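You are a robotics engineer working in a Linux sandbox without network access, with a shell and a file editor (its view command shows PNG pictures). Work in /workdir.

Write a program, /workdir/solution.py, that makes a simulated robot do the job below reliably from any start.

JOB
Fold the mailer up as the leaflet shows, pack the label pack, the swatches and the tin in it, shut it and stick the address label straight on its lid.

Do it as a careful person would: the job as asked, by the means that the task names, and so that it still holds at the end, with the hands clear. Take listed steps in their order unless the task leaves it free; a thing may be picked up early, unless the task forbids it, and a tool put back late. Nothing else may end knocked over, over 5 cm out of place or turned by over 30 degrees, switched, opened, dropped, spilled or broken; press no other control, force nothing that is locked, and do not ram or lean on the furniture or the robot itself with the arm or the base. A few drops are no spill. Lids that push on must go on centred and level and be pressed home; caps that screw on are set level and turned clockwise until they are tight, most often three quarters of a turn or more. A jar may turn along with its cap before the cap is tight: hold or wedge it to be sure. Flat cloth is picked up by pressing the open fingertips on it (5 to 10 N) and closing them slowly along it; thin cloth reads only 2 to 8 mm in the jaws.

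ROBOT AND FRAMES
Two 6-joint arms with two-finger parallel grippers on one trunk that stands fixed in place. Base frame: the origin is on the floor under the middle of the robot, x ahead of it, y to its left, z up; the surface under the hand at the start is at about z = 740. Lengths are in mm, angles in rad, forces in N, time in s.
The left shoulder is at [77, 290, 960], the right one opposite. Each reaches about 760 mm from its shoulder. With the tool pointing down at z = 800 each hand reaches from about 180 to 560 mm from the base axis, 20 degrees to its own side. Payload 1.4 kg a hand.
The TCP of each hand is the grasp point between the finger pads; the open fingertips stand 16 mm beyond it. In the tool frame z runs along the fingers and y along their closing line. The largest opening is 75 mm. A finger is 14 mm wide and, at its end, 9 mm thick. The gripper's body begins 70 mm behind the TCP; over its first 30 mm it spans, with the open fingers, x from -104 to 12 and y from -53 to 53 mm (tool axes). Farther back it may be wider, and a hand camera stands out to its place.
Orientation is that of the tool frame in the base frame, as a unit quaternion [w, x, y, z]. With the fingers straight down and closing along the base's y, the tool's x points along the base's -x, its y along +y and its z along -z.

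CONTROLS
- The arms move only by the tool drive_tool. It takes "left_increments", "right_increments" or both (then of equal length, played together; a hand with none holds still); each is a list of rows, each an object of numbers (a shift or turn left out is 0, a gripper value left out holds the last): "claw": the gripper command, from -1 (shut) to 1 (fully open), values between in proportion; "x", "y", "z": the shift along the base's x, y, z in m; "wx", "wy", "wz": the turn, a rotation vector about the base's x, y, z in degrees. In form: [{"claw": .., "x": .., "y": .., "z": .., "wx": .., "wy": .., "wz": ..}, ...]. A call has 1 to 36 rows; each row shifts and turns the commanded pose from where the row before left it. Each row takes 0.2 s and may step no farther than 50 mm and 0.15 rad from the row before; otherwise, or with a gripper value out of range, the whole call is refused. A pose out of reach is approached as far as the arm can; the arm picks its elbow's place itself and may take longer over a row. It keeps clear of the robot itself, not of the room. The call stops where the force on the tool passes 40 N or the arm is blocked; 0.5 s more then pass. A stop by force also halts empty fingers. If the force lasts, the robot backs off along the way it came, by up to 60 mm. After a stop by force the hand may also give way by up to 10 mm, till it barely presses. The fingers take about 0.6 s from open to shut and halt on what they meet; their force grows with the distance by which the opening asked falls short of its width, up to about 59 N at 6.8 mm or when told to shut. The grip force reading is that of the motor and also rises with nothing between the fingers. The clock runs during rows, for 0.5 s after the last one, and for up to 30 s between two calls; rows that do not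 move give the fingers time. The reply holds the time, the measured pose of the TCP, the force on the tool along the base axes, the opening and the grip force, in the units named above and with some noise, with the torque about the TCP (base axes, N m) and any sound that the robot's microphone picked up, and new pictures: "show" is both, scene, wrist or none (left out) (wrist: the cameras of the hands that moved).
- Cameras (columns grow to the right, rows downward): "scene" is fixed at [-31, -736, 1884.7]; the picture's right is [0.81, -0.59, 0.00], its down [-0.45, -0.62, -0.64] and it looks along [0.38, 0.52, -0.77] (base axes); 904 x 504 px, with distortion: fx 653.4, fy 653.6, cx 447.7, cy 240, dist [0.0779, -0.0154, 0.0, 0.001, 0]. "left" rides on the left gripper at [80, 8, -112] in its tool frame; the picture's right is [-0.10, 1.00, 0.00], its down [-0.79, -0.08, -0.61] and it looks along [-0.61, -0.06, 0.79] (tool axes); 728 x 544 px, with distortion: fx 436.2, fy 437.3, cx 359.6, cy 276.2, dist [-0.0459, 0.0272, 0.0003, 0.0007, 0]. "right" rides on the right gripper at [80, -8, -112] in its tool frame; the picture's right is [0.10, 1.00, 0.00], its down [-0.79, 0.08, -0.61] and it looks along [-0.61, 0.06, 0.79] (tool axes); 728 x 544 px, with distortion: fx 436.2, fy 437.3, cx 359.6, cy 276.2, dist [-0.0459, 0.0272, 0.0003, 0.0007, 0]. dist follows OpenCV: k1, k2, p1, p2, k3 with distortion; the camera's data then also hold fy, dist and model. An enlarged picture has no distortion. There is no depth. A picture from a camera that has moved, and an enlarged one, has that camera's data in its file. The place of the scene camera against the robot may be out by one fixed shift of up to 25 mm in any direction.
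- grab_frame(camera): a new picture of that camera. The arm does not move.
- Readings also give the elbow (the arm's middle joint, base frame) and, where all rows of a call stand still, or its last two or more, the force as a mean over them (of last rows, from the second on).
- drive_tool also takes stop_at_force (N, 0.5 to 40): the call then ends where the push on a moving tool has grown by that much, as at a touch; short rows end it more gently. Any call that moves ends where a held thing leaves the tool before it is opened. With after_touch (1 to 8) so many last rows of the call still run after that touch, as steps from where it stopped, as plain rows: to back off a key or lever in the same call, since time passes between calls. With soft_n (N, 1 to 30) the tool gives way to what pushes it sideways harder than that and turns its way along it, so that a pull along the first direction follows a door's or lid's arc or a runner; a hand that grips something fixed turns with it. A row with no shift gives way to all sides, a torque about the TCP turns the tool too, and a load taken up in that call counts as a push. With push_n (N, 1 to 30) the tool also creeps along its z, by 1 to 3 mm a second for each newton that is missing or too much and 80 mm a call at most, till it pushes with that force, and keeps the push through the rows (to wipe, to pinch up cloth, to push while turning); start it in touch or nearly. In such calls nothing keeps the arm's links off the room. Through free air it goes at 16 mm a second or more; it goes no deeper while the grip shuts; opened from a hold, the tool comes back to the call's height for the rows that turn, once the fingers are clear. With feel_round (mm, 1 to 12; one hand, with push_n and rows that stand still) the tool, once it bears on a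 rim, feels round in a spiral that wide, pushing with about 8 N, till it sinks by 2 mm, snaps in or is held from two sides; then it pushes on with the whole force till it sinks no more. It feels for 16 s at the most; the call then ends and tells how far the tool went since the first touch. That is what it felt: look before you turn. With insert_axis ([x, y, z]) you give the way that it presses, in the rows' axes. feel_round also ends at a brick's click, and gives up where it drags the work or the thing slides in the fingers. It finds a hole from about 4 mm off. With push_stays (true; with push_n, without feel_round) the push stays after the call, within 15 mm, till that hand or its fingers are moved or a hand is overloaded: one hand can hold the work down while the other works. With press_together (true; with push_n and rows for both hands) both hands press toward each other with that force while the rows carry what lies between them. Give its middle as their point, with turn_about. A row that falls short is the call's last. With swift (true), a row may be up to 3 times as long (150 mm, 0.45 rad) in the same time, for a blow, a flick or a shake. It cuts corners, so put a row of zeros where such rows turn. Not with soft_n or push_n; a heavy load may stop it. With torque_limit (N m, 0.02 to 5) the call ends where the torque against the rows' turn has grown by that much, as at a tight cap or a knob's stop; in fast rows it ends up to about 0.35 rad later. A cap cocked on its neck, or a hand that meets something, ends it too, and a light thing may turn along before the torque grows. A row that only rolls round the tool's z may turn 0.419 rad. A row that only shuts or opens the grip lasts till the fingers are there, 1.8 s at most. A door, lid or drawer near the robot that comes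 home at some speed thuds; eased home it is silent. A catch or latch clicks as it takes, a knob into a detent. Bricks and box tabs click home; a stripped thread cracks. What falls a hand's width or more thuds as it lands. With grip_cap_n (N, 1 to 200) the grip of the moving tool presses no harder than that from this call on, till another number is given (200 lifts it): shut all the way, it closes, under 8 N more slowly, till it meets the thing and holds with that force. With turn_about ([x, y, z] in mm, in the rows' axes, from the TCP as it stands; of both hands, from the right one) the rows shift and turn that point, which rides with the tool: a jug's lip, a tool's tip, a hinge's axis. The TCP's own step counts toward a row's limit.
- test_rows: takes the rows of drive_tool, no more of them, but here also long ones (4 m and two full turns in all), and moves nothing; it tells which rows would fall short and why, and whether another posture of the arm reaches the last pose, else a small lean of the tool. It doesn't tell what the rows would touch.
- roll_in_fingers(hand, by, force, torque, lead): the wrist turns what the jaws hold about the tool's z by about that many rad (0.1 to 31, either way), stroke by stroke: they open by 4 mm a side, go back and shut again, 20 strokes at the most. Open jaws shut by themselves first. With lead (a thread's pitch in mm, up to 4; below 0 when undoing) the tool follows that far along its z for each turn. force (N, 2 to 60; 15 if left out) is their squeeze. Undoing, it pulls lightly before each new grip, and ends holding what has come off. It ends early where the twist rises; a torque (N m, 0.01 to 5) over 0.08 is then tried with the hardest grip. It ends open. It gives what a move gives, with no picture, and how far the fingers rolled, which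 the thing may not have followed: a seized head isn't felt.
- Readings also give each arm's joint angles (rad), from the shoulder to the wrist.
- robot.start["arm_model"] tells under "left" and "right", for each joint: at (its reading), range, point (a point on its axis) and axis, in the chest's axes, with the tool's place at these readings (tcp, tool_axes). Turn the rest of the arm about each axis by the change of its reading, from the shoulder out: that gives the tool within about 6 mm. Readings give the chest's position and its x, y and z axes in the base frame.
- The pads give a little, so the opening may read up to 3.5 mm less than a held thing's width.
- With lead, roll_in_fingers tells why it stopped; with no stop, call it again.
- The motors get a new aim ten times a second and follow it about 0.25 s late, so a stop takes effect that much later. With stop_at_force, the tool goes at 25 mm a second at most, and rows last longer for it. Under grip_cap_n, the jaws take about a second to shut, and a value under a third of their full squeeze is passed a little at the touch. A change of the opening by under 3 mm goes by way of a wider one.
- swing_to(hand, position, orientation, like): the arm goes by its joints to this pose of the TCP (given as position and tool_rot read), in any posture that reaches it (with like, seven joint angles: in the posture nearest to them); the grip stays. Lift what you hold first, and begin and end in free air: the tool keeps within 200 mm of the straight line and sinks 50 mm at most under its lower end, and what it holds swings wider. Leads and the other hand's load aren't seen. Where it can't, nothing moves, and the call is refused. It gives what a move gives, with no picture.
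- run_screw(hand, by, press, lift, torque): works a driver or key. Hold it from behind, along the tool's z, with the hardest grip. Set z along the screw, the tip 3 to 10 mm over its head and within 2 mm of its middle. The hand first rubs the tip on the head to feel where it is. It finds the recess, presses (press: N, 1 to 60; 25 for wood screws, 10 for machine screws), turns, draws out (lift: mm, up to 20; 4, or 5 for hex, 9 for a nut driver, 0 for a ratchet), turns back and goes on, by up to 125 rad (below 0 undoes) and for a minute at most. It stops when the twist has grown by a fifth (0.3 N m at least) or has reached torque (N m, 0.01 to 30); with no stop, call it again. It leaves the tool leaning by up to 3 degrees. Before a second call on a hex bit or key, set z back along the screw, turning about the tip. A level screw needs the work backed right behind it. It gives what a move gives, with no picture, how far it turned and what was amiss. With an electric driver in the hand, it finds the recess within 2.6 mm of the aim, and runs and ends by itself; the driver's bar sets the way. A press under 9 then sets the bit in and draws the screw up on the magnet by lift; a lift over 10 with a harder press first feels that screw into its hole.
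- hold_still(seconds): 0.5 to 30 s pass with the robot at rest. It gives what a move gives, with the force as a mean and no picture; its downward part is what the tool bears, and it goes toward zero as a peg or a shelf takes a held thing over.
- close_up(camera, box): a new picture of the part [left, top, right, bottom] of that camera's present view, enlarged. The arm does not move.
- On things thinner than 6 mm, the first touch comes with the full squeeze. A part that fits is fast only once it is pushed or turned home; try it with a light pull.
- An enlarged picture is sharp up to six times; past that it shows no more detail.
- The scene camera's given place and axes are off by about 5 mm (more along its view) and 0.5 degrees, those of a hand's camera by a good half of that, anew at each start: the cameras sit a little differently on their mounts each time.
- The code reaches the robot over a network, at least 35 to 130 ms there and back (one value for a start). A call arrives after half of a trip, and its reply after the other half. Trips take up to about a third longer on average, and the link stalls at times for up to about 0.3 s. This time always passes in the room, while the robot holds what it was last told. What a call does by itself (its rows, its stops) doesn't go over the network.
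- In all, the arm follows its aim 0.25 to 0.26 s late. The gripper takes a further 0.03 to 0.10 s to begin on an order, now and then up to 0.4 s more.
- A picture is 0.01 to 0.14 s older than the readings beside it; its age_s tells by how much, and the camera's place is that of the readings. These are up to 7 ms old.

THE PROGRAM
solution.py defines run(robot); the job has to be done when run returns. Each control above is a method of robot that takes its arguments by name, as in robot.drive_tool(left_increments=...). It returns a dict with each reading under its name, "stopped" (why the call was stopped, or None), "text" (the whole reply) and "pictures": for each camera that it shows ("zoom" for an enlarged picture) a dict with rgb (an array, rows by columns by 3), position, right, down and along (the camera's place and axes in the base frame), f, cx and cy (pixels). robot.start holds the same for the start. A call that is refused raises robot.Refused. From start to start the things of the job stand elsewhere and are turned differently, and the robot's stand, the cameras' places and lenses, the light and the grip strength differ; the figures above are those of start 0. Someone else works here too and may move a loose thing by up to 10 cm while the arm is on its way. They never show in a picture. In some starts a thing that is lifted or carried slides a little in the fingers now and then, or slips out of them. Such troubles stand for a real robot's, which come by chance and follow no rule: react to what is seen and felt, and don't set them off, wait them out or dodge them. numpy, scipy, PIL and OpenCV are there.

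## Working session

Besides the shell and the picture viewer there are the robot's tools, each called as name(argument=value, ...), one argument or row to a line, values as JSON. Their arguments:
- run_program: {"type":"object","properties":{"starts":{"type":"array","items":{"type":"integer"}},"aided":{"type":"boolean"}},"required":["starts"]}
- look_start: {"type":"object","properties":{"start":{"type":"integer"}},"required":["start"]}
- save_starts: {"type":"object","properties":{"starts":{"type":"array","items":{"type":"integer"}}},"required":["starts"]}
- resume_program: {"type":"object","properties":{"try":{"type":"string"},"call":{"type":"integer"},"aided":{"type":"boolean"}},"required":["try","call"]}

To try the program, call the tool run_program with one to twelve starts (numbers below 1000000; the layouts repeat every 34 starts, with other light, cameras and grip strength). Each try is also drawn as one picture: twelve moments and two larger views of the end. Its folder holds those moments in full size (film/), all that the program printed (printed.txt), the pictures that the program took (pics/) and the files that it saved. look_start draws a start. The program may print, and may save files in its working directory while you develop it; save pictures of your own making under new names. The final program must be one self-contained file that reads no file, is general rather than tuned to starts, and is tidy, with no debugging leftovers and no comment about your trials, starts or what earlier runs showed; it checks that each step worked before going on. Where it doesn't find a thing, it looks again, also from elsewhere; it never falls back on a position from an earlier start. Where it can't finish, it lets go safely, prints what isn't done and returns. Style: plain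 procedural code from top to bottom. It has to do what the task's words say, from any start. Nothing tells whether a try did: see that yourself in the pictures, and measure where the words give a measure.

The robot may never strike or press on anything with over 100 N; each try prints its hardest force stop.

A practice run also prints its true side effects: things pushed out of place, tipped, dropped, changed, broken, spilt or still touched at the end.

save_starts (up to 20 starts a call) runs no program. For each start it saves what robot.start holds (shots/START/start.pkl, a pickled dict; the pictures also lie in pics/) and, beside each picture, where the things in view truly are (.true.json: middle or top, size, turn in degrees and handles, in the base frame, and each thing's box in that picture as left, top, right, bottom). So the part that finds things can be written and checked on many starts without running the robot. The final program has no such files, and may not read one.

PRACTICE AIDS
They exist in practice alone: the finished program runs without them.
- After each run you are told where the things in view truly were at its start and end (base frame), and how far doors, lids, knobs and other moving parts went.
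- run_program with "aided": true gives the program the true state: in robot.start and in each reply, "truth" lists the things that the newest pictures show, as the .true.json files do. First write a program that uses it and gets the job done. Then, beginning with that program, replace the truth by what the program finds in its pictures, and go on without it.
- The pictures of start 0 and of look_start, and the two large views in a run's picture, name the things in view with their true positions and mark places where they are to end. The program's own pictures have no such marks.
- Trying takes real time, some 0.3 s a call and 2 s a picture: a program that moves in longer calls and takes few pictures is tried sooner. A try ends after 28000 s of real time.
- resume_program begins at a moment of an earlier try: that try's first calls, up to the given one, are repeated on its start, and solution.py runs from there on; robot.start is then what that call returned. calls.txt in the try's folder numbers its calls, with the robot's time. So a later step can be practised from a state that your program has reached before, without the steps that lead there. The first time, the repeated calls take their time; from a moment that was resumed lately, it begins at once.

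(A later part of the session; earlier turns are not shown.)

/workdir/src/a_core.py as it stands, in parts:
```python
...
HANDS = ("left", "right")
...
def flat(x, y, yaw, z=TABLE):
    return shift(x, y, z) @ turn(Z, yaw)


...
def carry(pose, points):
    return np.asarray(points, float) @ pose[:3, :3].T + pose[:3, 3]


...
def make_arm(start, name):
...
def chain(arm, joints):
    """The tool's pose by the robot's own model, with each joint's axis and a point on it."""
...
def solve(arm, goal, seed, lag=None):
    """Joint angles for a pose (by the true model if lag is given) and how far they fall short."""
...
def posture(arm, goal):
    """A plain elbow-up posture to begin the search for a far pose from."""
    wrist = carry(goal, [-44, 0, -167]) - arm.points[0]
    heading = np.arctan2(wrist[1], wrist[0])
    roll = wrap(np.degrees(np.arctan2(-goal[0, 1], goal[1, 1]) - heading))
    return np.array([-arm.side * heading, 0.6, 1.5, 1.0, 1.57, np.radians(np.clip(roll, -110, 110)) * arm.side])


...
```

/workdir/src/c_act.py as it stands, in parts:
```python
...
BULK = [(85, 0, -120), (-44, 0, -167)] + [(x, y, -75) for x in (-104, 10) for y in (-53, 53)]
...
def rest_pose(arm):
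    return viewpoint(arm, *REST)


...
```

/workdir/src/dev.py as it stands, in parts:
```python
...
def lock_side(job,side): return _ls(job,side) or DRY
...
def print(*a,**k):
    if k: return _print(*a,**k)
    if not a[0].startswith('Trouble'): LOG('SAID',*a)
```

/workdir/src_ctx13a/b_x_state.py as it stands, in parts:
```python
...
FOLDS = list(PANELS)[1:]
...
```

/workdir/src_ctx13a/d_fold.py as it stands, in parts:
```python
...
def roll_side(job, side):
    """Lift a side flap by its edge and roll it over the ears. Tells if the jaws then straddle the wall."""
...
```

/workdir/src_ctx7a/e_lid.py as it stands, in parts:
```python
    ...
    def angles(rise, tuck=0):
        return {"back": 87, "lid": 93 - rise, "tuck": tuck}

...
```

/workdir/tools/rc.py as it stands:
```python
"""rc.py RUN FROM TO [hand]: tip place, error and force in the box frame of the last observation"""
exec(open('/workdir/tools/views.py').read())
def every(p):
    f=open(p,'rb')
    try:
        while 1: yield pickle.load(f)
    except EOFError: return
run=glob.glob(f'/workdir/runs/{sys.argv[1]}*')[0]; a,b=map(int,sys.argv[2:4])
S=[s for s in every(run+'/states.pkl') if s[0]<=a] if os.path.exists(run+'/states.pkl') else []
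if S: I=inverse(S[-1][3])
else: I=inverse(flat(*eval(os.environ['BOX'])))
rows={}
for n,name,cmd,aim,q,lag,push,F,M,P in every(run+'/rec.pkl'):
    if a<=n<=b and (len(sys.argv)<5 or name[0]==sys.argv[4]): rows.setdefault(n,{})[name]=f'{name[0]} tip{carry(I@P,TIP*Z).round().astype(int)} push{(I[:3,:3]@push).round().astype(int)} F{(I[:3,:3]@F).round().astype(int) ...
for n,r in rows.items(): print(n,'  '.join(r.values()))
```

```bash
cd /workdir; awk -F'[[ ]' '$2>=590 && $2<=700' runs/095_start76/log.txt | sed -E 's/lfe.*lI.[0-9]+//; s/rfe.*rI.[0-9]+//' | cut -c1-215 | head -40; awk -F'[[ ]' '$2>=555 && $2<=600' runs/093_start35/log.txt | sed -E 's/lfe.*lI.[0-9]+//; s/rfe.*rI.[0-9]+//' | cut -c1-215 | head -12
```

```text
[596 1140s] in  r:tip[52.  -2.7 10.6] err[0.  0.3 2.6] F[ 0.4 -0.3  0.8] w47 F=89 B=84 L=-2  lW~-17  rW=-1 box=[386, 1, 741],-92,t0
[601 1146s] inside tin (array([47.3, -2.4]), -176)
[602 1149s]    truly [50.2 -4.3 11. ]
[606 1152s] ==> (383,-1,-92) sh0.80 fe+:94!90 be+:55!90 w+:25!-1 i+:91!96
[612 1161s] held  l:tip[-75.   75.3 129.1] err[ 0.   0.3 -2.7] F[0.2 0.4 2.5] w2 r:tip[ 17.8 111.8 219.1] err[-0.2  0.5 -0.5] F[ 1.2 -4.3 -1.8] w0 F=89 B=84 L=-3  lW=8  rW=-1 box=[369, -42, 742],-101,t1
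[614 1163s] 45  l:tip[-74.6  74.4 129.2] err[ 0.4 -0.7 -2.6] F[-2.1 -3.2  6. ] w2 r:tip[ 16.4  69.1 222.6] err[-1.6 10.2 -0.6] F[-1.5  6.5  1.5] w0 F=89 B=84 L=-2 T=20  lW=7  rW=-1 box=[369, -43, 742],-101,t0
[616 1164s] 60  l:tip[-74.1  74.3 129.2] err[ 0.9 -0.7 -2.6] F[-1.3 -1.7  3.6] w2 r:tip[ 14.   58.8 218.6] err[-4.   7.4  6.4] F[0.5 1.1 3.9] w0 F=89 B=84 L=-2 T=31  lW=7  rW=-1 box=[369, -43, 742],-101,t0
[618 1166s] 133  l:tip[-73.4  77.  129.1] err[ 1.6  1.9 -2.7] F[1.6 1.7 3. ] w2 r:tip[ 17.5  88.5 142.2] err[ -0.5   6.7 -15.4] F[ 0.6 -6.4  1.2] w61 F~89 B=84 T=164  lW=11  rW=-1 box=[365, -41, 744],-104,t2
[619 1168s] depth 41.9
[620 1169s]    ~ stopped in row 2 (right hand): the held thing left the tool; the commanded pose is now the measured one
[624 1171s] squeezed  l:tip[-73.7  77.1 129.1] err[ 1.3  2.1 -2.8] F[0.6 0.8 3.8] w2 r:tip[ 18.9  64.  138.1] err[  0.9  -9.8 -11.1] F[ 0.4 -4.2 -0.5] w17 F~89 B=84 L=-2 T=163  lW=9  rW=-1 box=[370, -44, 742],-101,t
[630 1181s] ==> (367,-44,-101) sh0.74 lid:-5 tuck:95 w-:-17!2 be+:55!90 w+:24!-1 i+:91!96
[642 1202s] ==> (385,2,-90) sh0.77 w-:-17!2 be+:55!90 w+:24!-1 i+:91!96
[642 1202s] TROUBLE crease_wings () the left hand cannot reach [548. 169. 914.]
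[648 1208s] ==> (386,1,-90) sh0.85 lid:-5 tuck:94 w-:1 be+:55!90 w+:-3
[656 1224s] gripped  l:tip[-121.8   75.4  132.8] err[-0.8  0.9  1.4] F[ 0.2 -2.7  0.4] w2 r:tip[119.8  77.3 133.2] err[-1.1  0.8  2. ] F[-0.4 -0.9 -0.1] w2 F~89 B~84 L=-3 T=92  lW=1  rW=-3 box=[387, 0, 742],-90,t0
[658 1228s] bent  l:tip[-95.7  41.3 137.7] err[ 1.4 -1.9  1.1] F[-2.  -2.2  2.7] w2 r:tip[ 98.5  43.7 137.1] err[1.3 0.6 0.5] F[ 3.  -2.5 -0.1] w2 F~89 B~84 L=-1 T=92  lW=73  rW=72 box=[383, 1, 744],-91,t2
[663 1236s] ==> (387,3,-91) sh0.83 lid:-3 w-:35 be+:55!90 w+:37
[671 1252s] in  l:tip[-96.8  50.2 139.7] err[-4.5  0.2 -3.5] F[-3.4 -4.9 -1.9] w27 r:tip[ 97.3  49.6 140. ] err[ 5.  -0.4 -3.2] F[ 4.6 -4.1 -1.5] w27 F~89 B~84 L=-5 T=92  lW=84  rW=83 box=[383, 5, 742],-92,t1
[673 1253s] clamp  l:tip[-94.4  49.8 138.8] err[-2.8 -0.2 -4.4] F[-8.4 -2.1  2. ] w27 r:tip[ 94.3  48.5 138.9] err[ 2.7 -1.5 -4.2] F[ 9.3 -3.9  2. ] w27 F~89 B~84 L=-4 T=92  lW=87  rW=85 box=[382, 5, 742],-92,t0
[675 1254s] 98  l:tip[-93.2  30.3 134.3] err[-1.6  1.7 -1.2] F[-10.2   3.3   2.3] w27 r:tip[ 92.4  28.9 134.7] err[ 0.9  0.4 -0.8] F[10.6  2.   2.5] w27 F~89 B~84 L=9 T=92  lW=88  rW=87 box=[382, 5, 741],-92,t0
[677 1256s] 114  l:tip[-92.8  13.2 126.2] err[-1.2  3.   4.1] F[-10.6   1.8   2.8] w27 r:tip[ 92.3  11.6 126.6] err[0.8 1.4 4.5] F[9.9 2.8 2.4] w27 F~89 B~84 L~9 T~92  lW=89  rW=87 box=[382, 5, 741],-92,t0
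[679 1258s] 130  l:tip[-92.6   2.3 115. ] err[-1.1  5.9 11. ] F[-11.9  -0.2   3.4] w27 r:tip[ 91.1   0.2 115.4] err[-0.3  3.8 11.3] F[12.  -0.7  4.5] w27 F~89 B~84 L~9 T~92  lW=90  rW=88 box=[382, 5, 742],-92,t0
[681 1260s] 146  l:tip[-92.7 -13.4  81. ] err[-1.3 -2.  -0.9] F[-12.3  -1.7   6. ] w27 r:tip[ 92.5 -11.9  81.2] err[ 1.1 -0.5 -0.7] F[10.7 -0.4  4.1] w27 F~89 B~84 L~9 T~92  lW=88  rW=88 box=[393, 4, 741],-91,t0
[686 1267s] ==> (386,4,-91) sh0.79 lid:43 w-:91!87 be+:55!90 w+:92!87
[694 1284s] 34  r:tip[  8.7 -18.  113.5] err[ 2.2 -1.1  2.6] F[-1.6  1.9  2.7] w29 F=89 B=84 L=59 T=119  lW=88  rW=88 box=[389, 3, 741],-91,t0
[695 1285s]    ~ stopped in row 1 (right hand): the held thing left the tool; the commanded pose is now the measured one
[699 1290s] 20  r:tip[  8.7 -21.6  91.1] err[ 2.2  4.7 -0.1] F[1.2 1.2 5.1] w26 F=89 B=85 L=72 T=140  lW=88  rW=88 box=[387, 3, 741],-92,t0
[556 957s] ==> (378,4,-92) sh0.86 OFF[ 2.6 -1.4] 0.1 t0
[563 967s] held  l:tip[-75.6  73.7 127.5] err[-0.6 -0.8 -4.4] F[1.7 2.  5.7] w2 r:tip[ 18.9 108.4 218.5] err[ 0.9 -1.8 -1.4] F[ 1.8 -2.5 -1.3] w0 F=90 B=84 L=-2   rW=-1 box=[384, 7, 742],-92,t0
[565 969s] 45  l:tip[-74.7  70.6 127.9] err[ 0.3 -3.9 -4. ] F[ 0.8 -1.2  7.4] w2 r:tip[ 18.8  68.  223.2] err[ 0.8 10.1  0. ] F[-0.   5.8  0.6] w0 F=90 B=84 T=15  lW=2  rW=-1 box=[378, 11, 742],-96,t0
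[567 970s] 60  l:tip[-74.6  70.3 127.9] err[ 0.4 -4.2 -4. ] F[ 0.5 -1.4  6.6] w2 r:tip[ 17.7  64.6 220. ] err[-0.3 14.2  7.8] F[0.9 2.6 4. ] w0 F=90 B=84 T=16  lW=2  rW=-1 box=[378, 11, 741],-96,t0
[569 973s] 133  l:tip[-74.9  68.1 127.5] err[ 0.1 -6.4 -4.4] F[0.  1.4 2.3] w2 r:tip[ 27.8 118.6 140.8] err[  9.8  37.5 -16.9] F[ 0.9 -1.7  0.2] w60 F~90 B=84 L=-1 T=19  lW=1  rW=-1 box=[376, 11, 742],-95,t0
[570 974s] depth 44.2
[572 976s] squeezed  l:tip[-75.3  65.6 127.4] err[-0.3 -8.9 -4.5] F[-0.8 -0.8  5.8] w3 r:tip[ 28.5  94.4 132.2] err[ 10.5  21.2 -17.1] F[ 1.7  0.5 -2.7] w16 F~90 B=84 L=-1 T=19  lW=4  rW=-1 box=[370, 13, 742],-97,t0
[578 986s] ==> (360,11,-95) sh0.85 lid:-4 tuck:13
[591 1011s] ==> (381,2,-90) sh0.87
[598 1021s] held  l:tip[-75.9  73.1 126.7] err[-0.9 -0.4 -5.3] F[0.4 3.1 6.1] w2 r:tip[ 18.9 107.4 220.6] err[ 0.9 -0.6  0.1] F[ 1.3 -2.4 -1.5] w0 F=90 B=84 L=-2 T=12   rW=-1 box=[389, 1, 742],-89,t0
[600 1022s] 45  l:tip[-75.2  71.1 126.8] err[-0.2 -2.3 -5.2] F[ 1.2 -1.5  7.3] w2 r:tip[ 19.5  62.2 219.5] err[ 1.5  6.6 -3.6] F[-2.2  5.7  0. ] w0 F=90 B=84 L=-1 T=30  lW=2  rW=-1 box=[384, 4, 741],-92,t0
```

```bash
cd /workdir; grep -nE "lW.-[0-9]{2}|lW.-[3-9]" runs/095_start76/log.txt | head -3 | cut -c1-250; awk -F'[[ ]' '$2>=265 && $2<=470' runs/095_start76/log.txt | grep -E "==>|TROUBLE|~ " | cut -c1-200; for r in runs/09[35]_start*; do echo "$r $(grep -oE '[lr]W=-[0-9]+' $r/log.txt | sort -t- -k2 -n | tail -1) $(grep -cE '==>.*!' $r/log.txt)"; done
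```

```text
46:[427 824s] set  r:tip[86.7 45.2 17.4] err[-9.5  0.2 -0.6] F[ 0.1 -1.5  9.6] w18 F~86 B~92 L~-8 lfe=91 lbe=86 lI~20 lW=-4 rfe=90 rbe=90 rO=90 rP=51 rI=124 rW~-1 box=[363, -63, 742],-94,t0
64:[544 1062s] in  l:tip[-41.7  -3.3  12.6] err[ 0.3 -0.3  1.5] F[0.6 0.8 0.6] w44 F=89 B=84 L=-2 lfe~90 lbe=90 lO=90 lP=83 lI=96 lW~-17 rfe~90 rbe~90 rO=90 rP=84 rI=96 rW~-1 box=[388, -2, 741],-91,t0
68:[569 1098s] in  l:tip[ 3.7 -3.6  8.6] err[ 3.7 -0.6 -2. ] F[ 2.2  1.8 -0.5] w41 F=89 B=84 L=-2 lfe~90 lbe=90 lO=90 lP=83 lI=96 lW~-17 rfe~90 rbe=90 rO=90 rP=84 rI~96 rW~-1 box=[386, 1, 741],-92,t0
[270 524s] ==> (358,-63,-100) sh0.93 be-:94
[279 540s]    ~ right hand out of reach, approached as far as the arm can: row 6 (row 6: the arm would meet the robot's body; short by 14.0 mm and 0.0 rad)
[282 542s] TROUBLE fold_front_ear (1,) the arm was stopped: it could not go on
[290 552s] ==> (359,-62,-100) sh0.94 t-:7!0 i-:16!20 i+:18!23
[298 594s]    ~ right hand out of reach, approached as far as the arm can: row 6 (row 6: the arm would meet the robot's body; short by 10.0 mm and 0.0 rad)
[301 597s] TROUBLE fold_front_ear (1,) the arm was stopped: it could not go on
[309 606s] ==> (363,-64,-100) sh0.93 t-:9!0 i-:14!20 t+:11!0 i+:6!23
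[335 666s] ==> (363,-66,-100) sh0.93 t-:9!0 i-:14!20 fe+:95 t+:11!0 i+:6!23
[356 698s] ==> (362,-68,-100) sh0.91 fe-:93 t-:8!0 i-:13!20 t+:11!0 i+:6!23
[367 720s] ==> (362,-69,-100) sh0.91 t-:8!0 i-:13!20 t+:11!0 i+:13!28
[379 744s] ==> (361,-71,-99) sh0.91 t-:8!0 i-:13!20 t+:11!0 i+:19!35
[413 799s] ==> (353,-68,-98) sh0.82 back:90 t-:8!0 i-:13!20
[428 824s]    ~ stopped in row 1 (right hand): the held thing left the tool; the commanded pose is now the measured one
[434 830s]    ~ heard: click, click
[443 842s] ==> (357,-66,-96) sh0.90 back:83 lid:-1 be-:92!88
[451 862s]    ~ the left forearm leant on something, up to 20 N
[461 878s] ==> (364,-98,-105) sh0.50 OFF[27.2  7.8] -4.2 t11 front:91!86 lid:-18!-4 be-:36!91 i-:8 w+:18!-1 o+:112!90 t+:86!82
runs/093_start11 rW=-3 6
runs/093_start16 rW=-2 4
runs/093_start20 rW=-3 21
runs/093_start30 rW=-3 7
runs/093_start35 rW=-3 8
runs/093_start40 lW=-4 7
runs/093_start44 rW=-4 7
runs/093_start9 lW=-3 6
runs/095_start68 rW=-4 0
runs/095_start71 rW=-3 7
runs/095_start73 rW=-3 6
runs/095_start75  0
runs/095_start76 lW=-4 26
runs/095_start81 lW=-3 11
runs/095_start82 lW=-4 8
runs/095_start85 rW=-4 6
```

```bash
cd /workdir; sed -n 215,360p src/d_fold.py; grep -n "def " src/b_x_state.py src/b_vis.py src/b_wthings.py src/c_things.py src/f_label.py
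```

```text
    return {("front ear", side): 90}


def raise_back(job):
    """Swing the back wall up by its ears, hand over hand. The left hand keeps hold of it."""
    holder, start = None, job.angles["back"]
    for side, end in ((-1, 34), (1, 64), (-1, 91))[int(np.searchsorted((22, 42), start)):]:
        arm = arm_at(job, side)

        def plan(lean):
            wall = panel_pose("back", {"back": start})
            grip = inverse(wall) @ hand(carry(wall, (side * 95, 99, 36)), 90, -lean * Y, (0, 0, TIP - 9))
            poses = [panel_pose("back", {"back": angle}) @ grip for angle in np.linspace(start, end, 4)]
            return [placed(job, shift(z=55) @ poses[0])] + [placed(job, pose, push=-7 * Z) for pose in poses]

        path = within_reach(arm, plan, (13, 17, 21, 25, 30, 35))
        go_above(job, arm, path[1].pose, 45, 55)
        move(job, arm, point(path[1].pose, speed=60), within=2)
        move(job, arm, point(path[1].pose, 0), grip_cap_n=200)
        move(job, arm, point(path[1].pose, push=-4 * Z))
        if arm.width < 0.8:
            raise Trouble("a back ear was missed")
        if holder:
            let_go(job, holder)
            swing(job, holder, rest_pose(holder))
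        move(job, arm, path[2:], speed=110)
        MARK(job,end,arm)
        holder, start = arm, end - 3
    move(job, holder, point(holder.goal, push=-10 * Z))
    observe(job, {"back": 90})
    if job.angles["back"] < 80:
        raise Trouble("the back wall did not come up")


def side_path(job, side):
    out = side * X
    start = job.angles["top", side] + job.angles["inner", side]
    bite = min(15, INNER * np.sin(np.radians(start)) - 7)

    def way(outer, top, inner, depth, opening, tilt, aside, press):
        total = outer + top + inner
        hinge = (98.3 * out + CARD / 2 * Z + OUTER * direction(out, outer) + TOP * direction(out, outer + top))
        if total < 90 - tilt:
            tip = hinge + direction(out, total) * INNER - direction(out, 90 - tilt) * depth
        else:
            tip = hinge + direction(out, total) * (INNER - depth)
        corner = 7 * np.sin(np.radians(aside)) * max(0, -np.cos(np.radians(total + tilt)))
        tip = tip + direction(out, total - 90) * (CARD / 2 + corner)
        back = np.interp(total + tilt, [165, 195], [6.5, 0])
        pose = turn(np.cross(Z, out), tilt) @ hand((0, 0, 0), 90, -aside * Y)
        pose = shift(*tip + direction(out, -tilt) * (back + opening / 2) + np.interp(aside, [30, 40, 51], [21, 30, 44]) * Y) @ pose
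        return placed(job, pose, opening, -press * Z)

    return [way(*stage) for stage in (
        (0, 0, start, bite, 0, 25, 10, 0), (6, 6, 32, bite - 1, 0, 25, 10, 0), (20, 10, 44, 17, 0, 25, 15, 0),
        (42, 11, 54, 21, 0, 25, 22, 0), (56, 11, 63, 24, 40, 25, 24, 0), (61, 11, 77, 25, 66, 32, 24, 0),
        (63, 11, 86, 25, 66, 48, 24, 0), (66, 11, 86, 25, 43, 49, 24, 0), (79, 11, 76, 26, 43, 45, 28, 0),
        (93, 11, 68, 28, 43, 38, 32, 0), (93, 11, 92, 25, 40, 24, 36, 0), (91, 12, 117, 22, 35, 12, 40, 2),
        (90, 14, 134, 20, 28, 4, 45, 3), (90, 35, 130, 18, 19, 2, 51, 3))]


def roll_side(job, side):
    """Lift a side flap by its edge and roll it over the ears. Tells if the jaws then straddle the wall."""
    arm = arm_at(job, side)
    path = side_path(job, side)
    if job.angles["outer", side] < 20:
        approach_edge(job, arm, path[0].pose, side * X, 0)
    else:
        path = path[2:]
        go_above(job, arm, path[0].pose, 0, 60)
    move(job, arm, path, speed=70, grip_cap_n=200)
    MARK(job,'rolled',arm,arm_at(job,-side))
    return carry(inverse(job.box) @ arm.pose, TIP * Z)[2] < 48


def astride(job, side, height, opening, press, tilt=4):
    """A waypoint with the jaws astride a side wall and the palm over its top."""
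    pose = turn(Y, -side * tilt, (side * 95, 0, 35)) @ hand((side * 95, 45, height), 90, -52 * Y)
    return placed(job, pose, opening, -press * Z)


def hold_wall(job, side):
    arm = arm_at(job, side)
    go_above(job, arm, astride(job, side, 17, 30, 0, -2).pose, 30, 65)
    arm.touch = np.array([0, 0, -85.0])
    move(job, arm, [astride(job, side, *stage, -2) for stage in ((30, 30, 0), (19, 30, 4), (17, 17, 14))], speed=50)


def lock_side(job, side):
    """Squeeze a rolled wall together and press on it with the palm; it slips down as the grip
    eases, till its tabs click. The hand stays on the wall to hold the mailer."""
    arm = arm_at(job, side)

    def way(*values):
        return astride(job, side, *values)

    job.clicks = 0
    for force in (31, 33, 35, 35):
        arm.touch = np.array([0, 0, -85.0])
        try:
            if arm.push[2] > -10:
                move(job, arm, [way(24, 20, 3), way(18, 18, 10)], speed=40)
                MARK(job,'set',arm)
            move(job, arm, [way(17, None, 14), way(17, 0, 14), way(16, 0, 19), way(16, 0, 24)], grip_cap_n=200)
            press = 24 + np.clip(force - np.linalg.norm(arm.force), 3, 12)
            move(job, arm, [way(16, 0, press / 2 + 12), way(16, 0, press)])
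            MARK(job,round(press),arm)
            move(job, arm, [way(16, 0, press)] * 3, grip_cap_n=1)
            move(job, arm, [way(16, arm.width + 4.5, press)] * 2, grip_cap_n=200)
            if job.clicks:
                move(job, arm, [way(16, None, press + 2)] * 3)
        except Stopped:
            pass
        MARK(job,force,arm)
        if job.clicks:
            break
    move(job, arm, [point(arm.goal, 17, 0.7 * arm.push), way(17, 17, 14), way(17, 17, 14, -2)], grip_cap_n=200)
    return job.clicks > 0


def fold_side(job, side):
    """Roll a side wall and lock it. For the right one the left hand holds the back wall up, and must ease
    it a little so that the rolled wall's top fits in beside it. For the left one the right hand holds the right wall."""
    arm, holder = arm_at(job, side), arm_at(job, -side)
    if side > 0:
        raise_back(job)
    elif not holder.push.any():
        hold_wall(job, -side)
    hold = point(holder.goal, push=holder.push)
    for _ in range(2):
        if roll_side(job, side):
            if side > 0:
                eased = job.box @ turn(X, -4, (0, 59, 0)) @ inverse(job.box) @ holder.pose
                move(job, holder, point(eased, push=-3 * Z))
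            if lock_side(job, side):
                job.angles.update({("outer", side): 90, ("top", side): 84, ("inner", side): 96, "back": 85,
                                   ("front ear", side): 90, ("back ear", side): 90})
                job.locked.append(side)
                let_go(job, job.arms[0], 35)
                if side < 0:
                    let_go(job, holder, 30)
                return {"back": 85, "lid": 0}
            move(job, holder, hold)
        let_go(job, arm, 60)
        observe(job, {("outer", side): 45, ("inner", side): 65})
    raise Trouble("a side wall did not lock")
src/b_x_state.py:8:def describe_panel(name):
src/b_x_state.py:22:def panel_poses(box, angles):
src/b_x_state.py:29:def silhouette(view, poses, shrink=1):
src/b_x_state.py:38:def overlap(views, box, angles):
src/b_x_state.py:44:def edges_in_sight(view, poses, angles):
src/b_x_state.py:64:def match_edges(view, poses, angles, reach):
src/b_x_state.py:78:def agreement(views, box, angles):
src/b_x_state.py:84:def search_pose(views, box, angles, steps):
src/b_x_state.py:98:def refine(views, box, angles, spreads, reaches):
src/b_x_state.py:132:def lineage(name):
src/b_x_state.py:136:def fit_from(views, box, angles, changed):
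src/b_x_state.py:139:    def scan(measure, step):
src/b_x_state.py:152:def fit_mailer(views, box, angles, expected):
src/b_vis.py:6:def camera_pose(picture):
src/b_vis.py:11:def project(picture, camera, points):
src/b_vis.py:25:def sample(image, pixels, outside=np.nan):
src/b_vis.py:31:def yellowness(rgb):
src/b_vis.py:36:def gripper_blocks(opening):
src/b_vis.py:46:def paint_hull(mask, pixels):
src/b_vis.py:50:def grown(mask, margin):
src/b_vis.py:54:def arms_in_picture(job, picture, camera):
src/b_vis.py:73:def lens_of(arm, error=None):
src/b_vis.py:78:def camera_of(view):
src/b_vis.py:82:def hand_view(job, arm):
src/b_vis.py:92:def look(job, *arms):
src/b_vis.py:98:def tints(rgb):
src/b_vis.py:109:def floor_plan(step):
src/b_vis.py:115:def plan_cell(points, step):
src/b_vis.py:119:def from_above(view, image, step):
src/b_vis.py:146:def edge_points(polygons, height, step=4):
src/b_vis.py:161:def find_edges(view, score, camera, points, directions, reach, least=25):
src/b_vis.py:177:def card_score(view):
src/b_vis.py:183:def see_blank(view, blank, reaches=(40, 30, 20, 12, 8, 5, 3, 3)):
src/b_vis.py:190:    def nudged(change):
src/b_vis.py:209:def note_blank(job, view):
src/b_vis.py:221:def search_blank(views, step=6):
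src/b_vis.py:236:def learn_arms(job, views):
src/b_vis.py:261:def calibrate(job):
src/b_vis.py:265:    def miss_of(seen, values):
src/b_wthings.py:21:def point_on_plane(view, pixel, height):
src/b_wthings.py:27:def patches(view, levels, hidden):
src/b_wthings.py:40:def fit_thing(view, corners, height, rim, plain):
src/b_wthings.py:47:    def outline(values):
src/b_wthings.py:50:    def misses(values):
src/b_wthings.py:61:def mailer_in_picture(job, view):
src/b_wthings.py:69:def find_thing(job, views, name, near=(450, 0), within=650, on_mailer=False, doubt=4.5):
src/b_wthings.py:87:def map_table(job, views):
src/c_things.py:6:def note_thing(job, name, pose):
src/c_things.py:13:def seek(job, arm, name):
src/c_things.py:26:def gripping(place, heading, lean):
src/c_things.py:31:def worth_of(job, arm, pose, least=0.04):
src/c_things.py:39:def grasp_for(job, arm, name, leans, least=0.04):
src/c_things.py:49:def draw_near(job, arm, name):
src/c_things.py:59:def holds(arm, name):
src/c_things.py:63:def pick(job, arm, name, leans):
src/c_things.py:87:def is_parked(job, name):
src/c_things.py:94:def park(job, name):
src/c_things.py:111:def lay_in(job, arm, name):
src/c_things.py:116:    def pose(across, height):
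src/c_things.py:138:def look_inside(job, arm, name):
src/c_things.py:150:def pack(job, name):
src/f_label.py:6:def fit_label(views, pose, hanging=False):
src/f_label.py:14:    def moved(change):
src/f_label.py:17:    def misses(change):
src/f_label.py:29:def see_label(job):
src/f_label.py:49:def label_grip(label, pitch, roll, depth=11.0):
src/f_label.py:54:def peel_label(job, label):
src/f_label.py:70:def label_spot(job):
src/f_label.py:75:def look_at_spot(job):
src/f_label.py:84:def holding(spot, roll, slope, lift=0.0, length=94.5):
src/f_label.py:89:def aim_label(job, roll):
src/f_label.py:104:def smooth_label(job, along):
src/f_label.py:108:    def way(across, height, opening=None, force=0.0):
src/f_label.py:121:def free_finger(job, aim, roll):
src/f_label.py:126:    def way(pitch, opening, height, back=0.0, force=0.0):
src/f_label.py:148:def label_error(job):
src/f_label.py:156:def stick_label(job):
src/f_label.py:175:def rub_label(job):
```

```bash
cd /workdir; awk -F'[[ ]' '$2>=443 && $2<=530' runs/095_start76/log.txt | sed -E 's/ F[=~][0-9]+ B/ B/' | cut -c1-260; python3 -W ignore tools/rc.py 095_start76 443 462 | cut -c1-160; sed -n 64,167p src/b_x_state.py
```

```text
[443 842s] ==> (357,-66,-96) sh0.90 back:83 lid:-1 be-:92!88
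[451 862s]    ~ the left forearm leant on something, up to 20 N
[461 878s] ==> (364,-98,-105) sh0.50 OFF[27.2  7.8] -4.2 t11 front:91!86 lid:-18!-4 be-:36!91 i-:8 w+:18!-1 o+:112!90 t+:86!82
[472 929s]    ~ stopped in row 4 (right hand): the held thing left the tool; the commanded pose is now the measured one
[483 944s] ==> (370,-97,-108) sh0.80 lid:-7!-2 i-:17 be+:55!91 w+:25!-1 i+:89!96
[489 991s]    ~ stopped in row 6 (left hand): the held thing left the tool; the commanded pose is now the measured one
[493 994s] rolled  l:tip[-92.4  36.2  25.7] err[-2.1 -7.8 -4.1] F[-0.6 -2.   6.3] w20 r:tip[86.  28.6 11.2] err[22.7 -6.8 -5.9] F[2.2 1.9 9.3] w17 B~84 L~-2 lfe=90 lbe=90 lO=90 lP=39 lI=127 lW~-2 rfe=90 rbe=90 rO=90 rP=84 rI=96 rW~-1 box=[374, -95, 741],-108,t
[494 996s]    ~ stopped in row 5 (left hand): the held thing left the tool; the commanded pose is now the measured one
[498 998s] set  l:tip[-95.3  39.2  14.2] err[ 0.9 -5.8 -3.9] F[-0.7 -4.7 13.1] w18 B~84 L~-2 lfe=90 lbe=90 lO=90 lP=51 lI=122 lW~-2 rfe=90 rbe=90 rO=90 rP=84 rI=96 rW~-1 box=[374, -95, 741],-108,t0
[501 1001s] 27  l:tip[-95.7  34.8   5.3] err[  0.6 -10.2 -10.8] F[-8.1 -8.6 31.4] w9 B~84 L~-2 lfe=90 lbe=90 lO=90 lP=58 lI=122 lW~-2 rfe=91 rbe=91 rO=90 rP=84 rI=96 rW~-1 box=[375, -97, 741],-108,t0
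[505 1004s] 31  l:tip[-100.5   34.4   -0. ] err[ -4.2 -10.6 -16.1] F[-0.6 -3.9 27.2] w16 B~84 L~-2 lfe=90 lbe=90 lO=90 lP=84 lI=96 lW~-2 rfe=91 rbe=91 rO=90 rP=84 rI=96 rW~-1 box=[375, -97, 741],-108,t0
[514 1018s] ==> (382,-75,-102) sh0.76 back:84 lid:-5 tuck:21!-1 fe+:94!90 be+:55!90 w+:25!-1 i+:90!96
[526 1039s] ==> (384,-4,-91) sh0.76 fe+:94!90 be+:55!90 w+:25!-1 i+:90!96
444 l tip[-196   -2   72] push[0 0 0] F[ 0 -3  0] w74.9  r tip[98 29 12] push[  0   0 -14] F[-2  2  6] w17.0
445 l tip[-196   -2   12] push[0 0 0] F[0 0 1] w74.9  r tip[98 29 12] push[  0   0 -14] F[-2  2  6] w17.0
446 l tip[-195   -1   11] push[0 0 0] F[ 1 -2  1] w74.9  r tip[99 29 12] push[  0   0 -14] F[-2  1  6] w17.0
447 l tip[-194    0   15] push[0 0 0] F[-1 -3  1] w74.9  r tip[99 29 11] push[  0   0 -14] F[-1  1  7] w17.0
448 l tip[-194   -1   14] push[0 0 0] F[1 1 1] w74.9  r tip[99 29 11] push[  0   0 -14] F[-2  2  7] w17.0
449 l tip[-196   -3    3] push[  0   0 -12] F[ 1  0 15] w74.7  r tip[99 29 12] push[  0   0 -14] F[-2  2  6] w17.0
450 l tip[-198   -3    2] push[  0   0 -12] F[ 0 -1 16] w57.8  r tip[97 29 11] push[  0   0 -14] F[-3  2  4] w17.1
451 l tip[-184    3   19] push[  0   0 -22] F[-3  1 20] w53.3  r tip[100  27  11] push[  0   0 -14] F[-2 -1  8] w16.9
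452 l tip[-191    3   98] push[0 0 0] F[0 0 0] w75.1  r tip[102  28  11] push[  0   0 -14] F[-1  1  5] w17.2
453 l tip[-344  -55  212] push[0 0 0] F[-1  2  1] w75.1  r tip[102  28  11] push[  0   0 -14] F[0 1 6] w16.8
454 l tip[-342  -53  212] push[0 0 0] F[-1  2  1] w75.1  r tip[102  27  11] push[  0   0 -14] F[-1  0  5] w16.8
456 l tip[-251  -55  257] push[0 0 0] F[-1 -2 -1] w75.1  r tip[102  27  11] push[  0   0 -14] F[-1  1  6] w16.8
457 l tip[-252  -57  257] push[0 0 0] F[-1 -2 -2] w75.1  r tip[102  27  11] push[  0   0 -14] F[0 1 5] w16.8
459 l tip[-343  -57  211] push[0 0 0] F[-1  1  2] w75.1  r tip[102  27  11] push[  0   0 -14] F[0 1 6] w16.8
460 l tip[-341  -55  212] push[0 0 0] F[0 2 1] w75.1  r tip[102  27  11] push[  0   0 -14] F[-1  1  6] w16.8
462 l tip[-170   46   78] push[0 0 0] F[-4 -2  1] w74.6  r tip[104  27  11] push[  0   0 -14] F[-2  0  8] w17.0
def match_edges(view, poses, angles, reach):
    """The rim points in sight, and how far from each the picture shows an edge. Against the table
    the card is the yellower side; against other card it is lighter or darker."""
    points, directions, owners = edges_in_sight(view, poses, angles)
    pixels = project(view.picture, view.camera, points)
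    misses = []
    for score in (view.score, view.shade, -view.shade):
        found, normals, good, visible = find_edges(view, score, view.camera, points, directions, reach, 14)
        misses.append(np.where(good, ((found - pixels) * normals).sum(1), np.inf))
    inside = sample(silhouette(view, poses), (pixels + 5 * normals)[:, None], 0)[:, 0] > 0
    misses = np.where(inside, np.where(np.abs(misses[2]) + 1.5 < np.abs(misses[1]), misses[2], misses[1]), misses[0])
    return points[visible], normals[visible], owners[visible], misses[visible]


def agreement(views, box, angles):
    poses = panel_poses(box, angles)
    misses = np.concatenate([match_edges(view, poses, angles, 3)[3] for view in views])
    return np.sum(1 / (1 + (misses / 2.5) ** 2) - 0.45) + overlap(views, box, angles) / 2


def search_pose(views, box, angles, steps):
    """Shift and turn the mailer in ever smaller steps for as long as it covers more of the card."""
    best = overlap(views, box, angles)
    for step in steps:
        for _ in range(8):
            trials = [box @ change for size in (-step, step) for change in (
                shift(x=size), shift(y=size), turn(Z, size / 2.5), turn(Z, size / 2.5, 120 * Y))]
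            scores = [overlap(views, trial, angles) for trial in trials]
            if max(scores) <= best:
                break
            box, best = trials[int(np.argmax(scores))], max(scores)
    return box


def refine(views, box, angles, spreads, reaches):
    """Fit the pose and the angles to the edges. Gives them, and the share of the rims that was found."""
    moved_by = np.array([[fold in lineage(name) for fold in FOLDS] for name in PANELS])
    spread = np.r_[20, 20, 1.5, 0.015, 0.015, 0.2, np.radians([spreads.get(name, 1.5) for name in FOLDS])]
    change, share = np.zeros(len(spread)), 0.0
    for reach in reaches:
        pose = box @ frame(rotation(change[3:6]), change[:3])
        now = {name: angles[name] + np.degrees(step) for name, step in zip(FOLDS, change[6:])}
        poses = panel_poses(pose, now)
        axes = np.array([*pose[:3, :3].T] + [poses[name][:3, :3] @ np.cross(PANELS[name].out, Z) for name in FOLDS])
        hinges = np.array([pose[:3, 3]] * 3 + [carry(poses[name], PANELS[name].out * PANELS[name].crease + Z * CARD / 2)
                                               for name in FOLDS])
        slopes, misses = [], []
        for view in views:
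            points, normals, owners, miss = match_edges(view, poses, now, reach)
            pixels = project(view.picture, view.camera, points)
            pull = np.stack([((project(view.picture, view.camera, points + axis) - pixels) * normals).sum(1)
                             for axis in (X, Y, Z)], 1)
            turns = (np.cross(axes, points[:, None] - hinges) * pull[:, None]).sum(2)
            slopes.append(np.c_[pull @ pose[:3, :3], turns[:, :3], turns[:, 3:] * moved_by[owners]])
            misses.append(miss)
        slope, miss = np.vstack(slopes), np.concatenate(misses)
        share = np.sum(np.abs(miss) < 1.5) / max(len(miss), 60)
        slope, miss, step = slope[np.isfinite(miss)], miss[np.isfinite(miss)], np.zeros(len(spread))
        for _ in range(4):
            trust = 0.15 / (1 + (3 * (miss - slope @ step) / reach) ** 2) ** 2
            step = np.linalg.solve(slope.T @ (slope * trust[:, None]) + np.diag(spread ** -2.0),
                                   slope.T @ (trust * miss) - change / spread ** 2)
        change += step
    pose = box @ frame(rotation(change[3:6]), change[:3])
    return (flat(*pose[:2, 3], yaw_of(pose)),
            {name: angles[name] + np.degrees(step) for name, step in zip(FOLDS, change[6:])}, share)


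def lineage(name):
    return [name] + lineage(PANELS[name].parent) if name else []


def fit_from(views, box, angles, changed):
    angles, spreads = dict(angles), dict.fromkeys(changed, 15.0)

    def scan(measure, step):
        for name in sorted(changed, key=FOLDS.index):
            trials = np.r_[angles[name], np.arange(-60 if "front ear" in name else -10, 125, step)]
            angles[name] = max(trials, key=lambda angle: measure(views, box, {**angles, name: angle}) - abs(angle - trials[0]) / 15)

    for steps in ((32, 16, 8), (8, 4, 2)):
        box = search_pose(views, box, angles, steps)
        scan(overlap, 5)
    box, angles, _ = refine(views, box, angles, spreads, (14, 10, 7, 5, 4))
    scan(agreement, 4)
    return refine(views, box, angles, spreads, (6, 4, 3, 3))


def fit_mailer(views, box, angles, expected):
    """The mailer's pose and angles from these views, and how well they fit.
    The creases for which an angle is expected may stand anyhow."""
    for view in views:
        view.score = card_score(view)
        view.shade = np.where(view.hidden, np.nan, cv2.GaussianBlur(view.picture["rgb"][..., 1] * 1.0, (0, 0), 0.7))
        card = np.where(view.hidden, 0, np.sign(view.tints["warm"] - 0.22))
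        view.card = cv2.resize(card, None, fx=0.25, fy=0.25, interpolation=cv2.INTER_AREA)
    fits = [fit_from(views, box, {**angles, **expected}, expected)]
    if any(min(abs(fits[0][1][name] - angle), abs(angles[name] - angle)) > 15 for name, angle in expected.items()):
        fits.append(fit_from(views, box, angles, expected))
    return max(fits, key=lambda fit: agreement(views, *fit[:2]))


for panel_name in PANELS:
    describe_panel(panel_name)
```

```bash
cd /workdir; cp -r src src_ctx14a; cat > tools/domain.py <<'E'
"""domain.py first|second|third: trunk clearance and reach of the commanded poses over the places that the plan may choose"""
exec(open('/workdir/tools/views.py').read())
def LOG(*a): pass
def SIDE(*a): pass
st=pickle.load(open('/workdir/shots/30/start.pkl','rb'))
REC=[]
def send(job,arms,commands,**k):
    for arm,own in zip(arms,commands):
        for q,op in own[::-2]:
            P=carry(chain(arm,q)[0],BULK)
            lens=np.hypot(max(P[0,0]-165,0),max(P[0,2]-805,0))-28
            body=P[1:,0].min()-177
            mg=np.minimum(q-arm.limits[:,0],arm.limits[:,1]-q); REC.append((min(lens,body),mg.min()))
        arm.command=own[-1][0]; arm.joints=arm.aim.copy(); arm.pose=arm.goal; arm.width=max(arm.opening,3) if arm.opening or not k=={} or arm.width<50 or abs(arm.touch[1])<5 else 55
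def observe(job,e=None): job.angles.update(e or {})
def fresh(box,angles):
    job=SimpleNamespace(arms=[make_arm(st,n) for n in HANDS],box=box,angles={**dict.fromkeys(FOLDS,0.0),**angles},clicks=0,locked=[],bulge=0)
    for a in job.arms:
        a.aim=solve(a,rest_pose(a),posture(a,rest_pose(a)))[0]; a.joints=a.aim.copy(); a.command=a.aim.copy(); a.goal=a.pose=rest_pose(a); a.width=75; a.force=np.zeros(3)
    return job
def test(box,angles,step,*d):
    REC.clear()
    try: step(fresh(box,angles),*d)
    except Trouble as t:
        if 'reach' in str(t): return '  REACH'
    r=np.array(REC); c,m=r.min(0)
    return f'{min(c,99):4.0f}{"*" if c<5 else " "}{"L " if m<0.005 else "  "}'
def lock(job,side): job.arms[side>0].goal=job.arms[side>0].goal; roll_side(job,side); job.clicks=0; lock_side(job,side)
mode=sys.argv[1]
if mode=='first':
    for yaw in eval(sys.argv[2]):
        for x in eval(sys.argv[3]):
            print(yaw,x,' | '.join(f'{y}:'+test(flat(x,y,yaw),{},pinch_front)+test(flat(x,y,yaw),{'front':20},lay_front) for y in ((-105,-65,-25,15,55) if abs(yaw)<90 else (-55,-15,25,65,105))),flush=True)
if mode=='second':
    A={'front':87,('inner',1):20,('inner',-1):20}
    print('pinch_side pinch_ear lay_ear front_ear lock (each +,-) raise_back')
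    for yaw in eval(sys.argv[2]):
        for x,y in eval(sys.argv[3]):
            b=flat(x,y,yaw)
            print(yaw,x,y,'|'.join(''.join(test(b,{**A,**a},f,s) for s in (1,-1)) for f,a in ((pinch_side,{}),(pinch_back_ear,{}),(lay_back_ear,{('back ear',1):21,('back ear',-1):21}),(fold_front_ear,{}),(lock,{}))),test(b,A,raise_back),flush=True)
E
export OMP_NUM_THREADS=1; (python3 -W ignore tools/domain.py first "(0,180)" "(360,372,385,400,420,445)" > /tmp/dom1.txt 2>&1 &); timeout 560 python3 -W ignore tools/domain.py second "(-100,-88)" "[(x,y) for x in (355,385,415) for y in (-70,0,70)]" > /tmp/dom2.txt 2>&1; cat /tmp/dom1.txt /tmp/dom2.txt
```

```text
0 360 -105:  37     36    | -65:  33     35    | -25:  29     35    | 15:  25     34    | 55:  -5*    36   
0 372 -105:  45     47    | -65:  41     46    | -25:  37     46    | 15:   5     45    | 55:   0*L   47   
0 385 -105:  54     58    | -65:  51     58    | -25:  48     58    | 15:  13     58    | 55:  -3*    60   
0 400 -105:  66     72    | -65:  63     72    | -25:  60     70    | 15:  24     72    | 55:   9     74   
0 420 -105:  83     90    | -65:  81     90    | -25:  43     89    | 15:  41     91    | 55:   6     93   
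0 445 -105:  99     95    | -65:  99     95    | -25:  65     99    | 15:  49     99    | 55:  28     99   
180 360 -55:  -5*    36    | -15:  25     34    | 25:  29     35    | 65:  33     35    | 105:  37     36   
180 372 -55:   0*L   47    | -15:   5     45    | 25:  37     46    | 65:  41     46    | 105:  45     47   
180 385 -55:  -3*    60    | -15:  13     58    | 25:  48     58    | 65:  51     58    | 105:  54     59   
180 400 -55:   9     74    | -15:  24     72    | 25:  60     71    | 65:  63     72    | 105:  66     72   
180 420 -55:   6     93    | -15:  41     91    | 25:  43     89    | 65:  81     90    | 105:  83     90   
180 445 -55:  28     99    | -15:  49     99    | 25:  65     99    | 65:  99     94    | 105:  99     94   
pinch_side pinch_ear lay_ear front_ear lock (each +,-) raise_back
-100 355 -70   57     67   |  99     64   |  99     80   |  -4*    34   | -28*   -15*     25   
-100 355 0   54     97   |  66     99   |  99     78   |  -7*    35   | -28*   -20*     27   
-100 355 70   20     97   |  21     99   |  99     78   |  -5*    35   | -28*   -25*     23   
-100 385 -70   80     94   |  99     91   |  99     99   |  27     64   | -25*     7      53   
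-100 385 0   77     99   |  72     99   |  99     99   |  24     64   | -19*     2*     55   
-100 385 70   26     99   |  26     99   |  99     99   |  26     64   | -14*    -8*     52   
-100 415 -70   99     99   |  99     93   |  99     99   |  57     94   |  -3*    29      82   
-100 415 0   67     99   |  72     99   |  99     99   |  54     93   |   3*    25      84   
-100 415 70   29     99   |  52     99   |  99     99   |  56     93   |   8     11      81   
-88 355 -70   88     37   |  99     37   |  95     99   |  32     20   | -28*   -28*     11   
-88 355 0   86     74   |  99     99   |  96     99   |  31     20   | -28*   -28*      8   
-88 355 70   48     79   |  45     99   |  99     99   |  33     23   | -25*   -28*      1*  
-88 385 -70   99     61   |  99     40   |  99     99   |  62     50   | -13*    -8*     39   
-88 385 0   99     99   |  98     89   |  99     99   |  62     51   |  -8*   -13*     36   
-88 385 70   72     99   |  72     99   |  99     99   |  63     53   |  -3*   -18*     33   
-88 415 -70   99     72   |  99     67   |  99     99   |  93     81   |  10     14      67   
-88 415 0   99     89   |  99     89   |  99     99   |  92     83   |  14     10      64   
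-88 415 70   99     99   |  75     99   |  99     99   |  94     84   |  19      5*     61   
```

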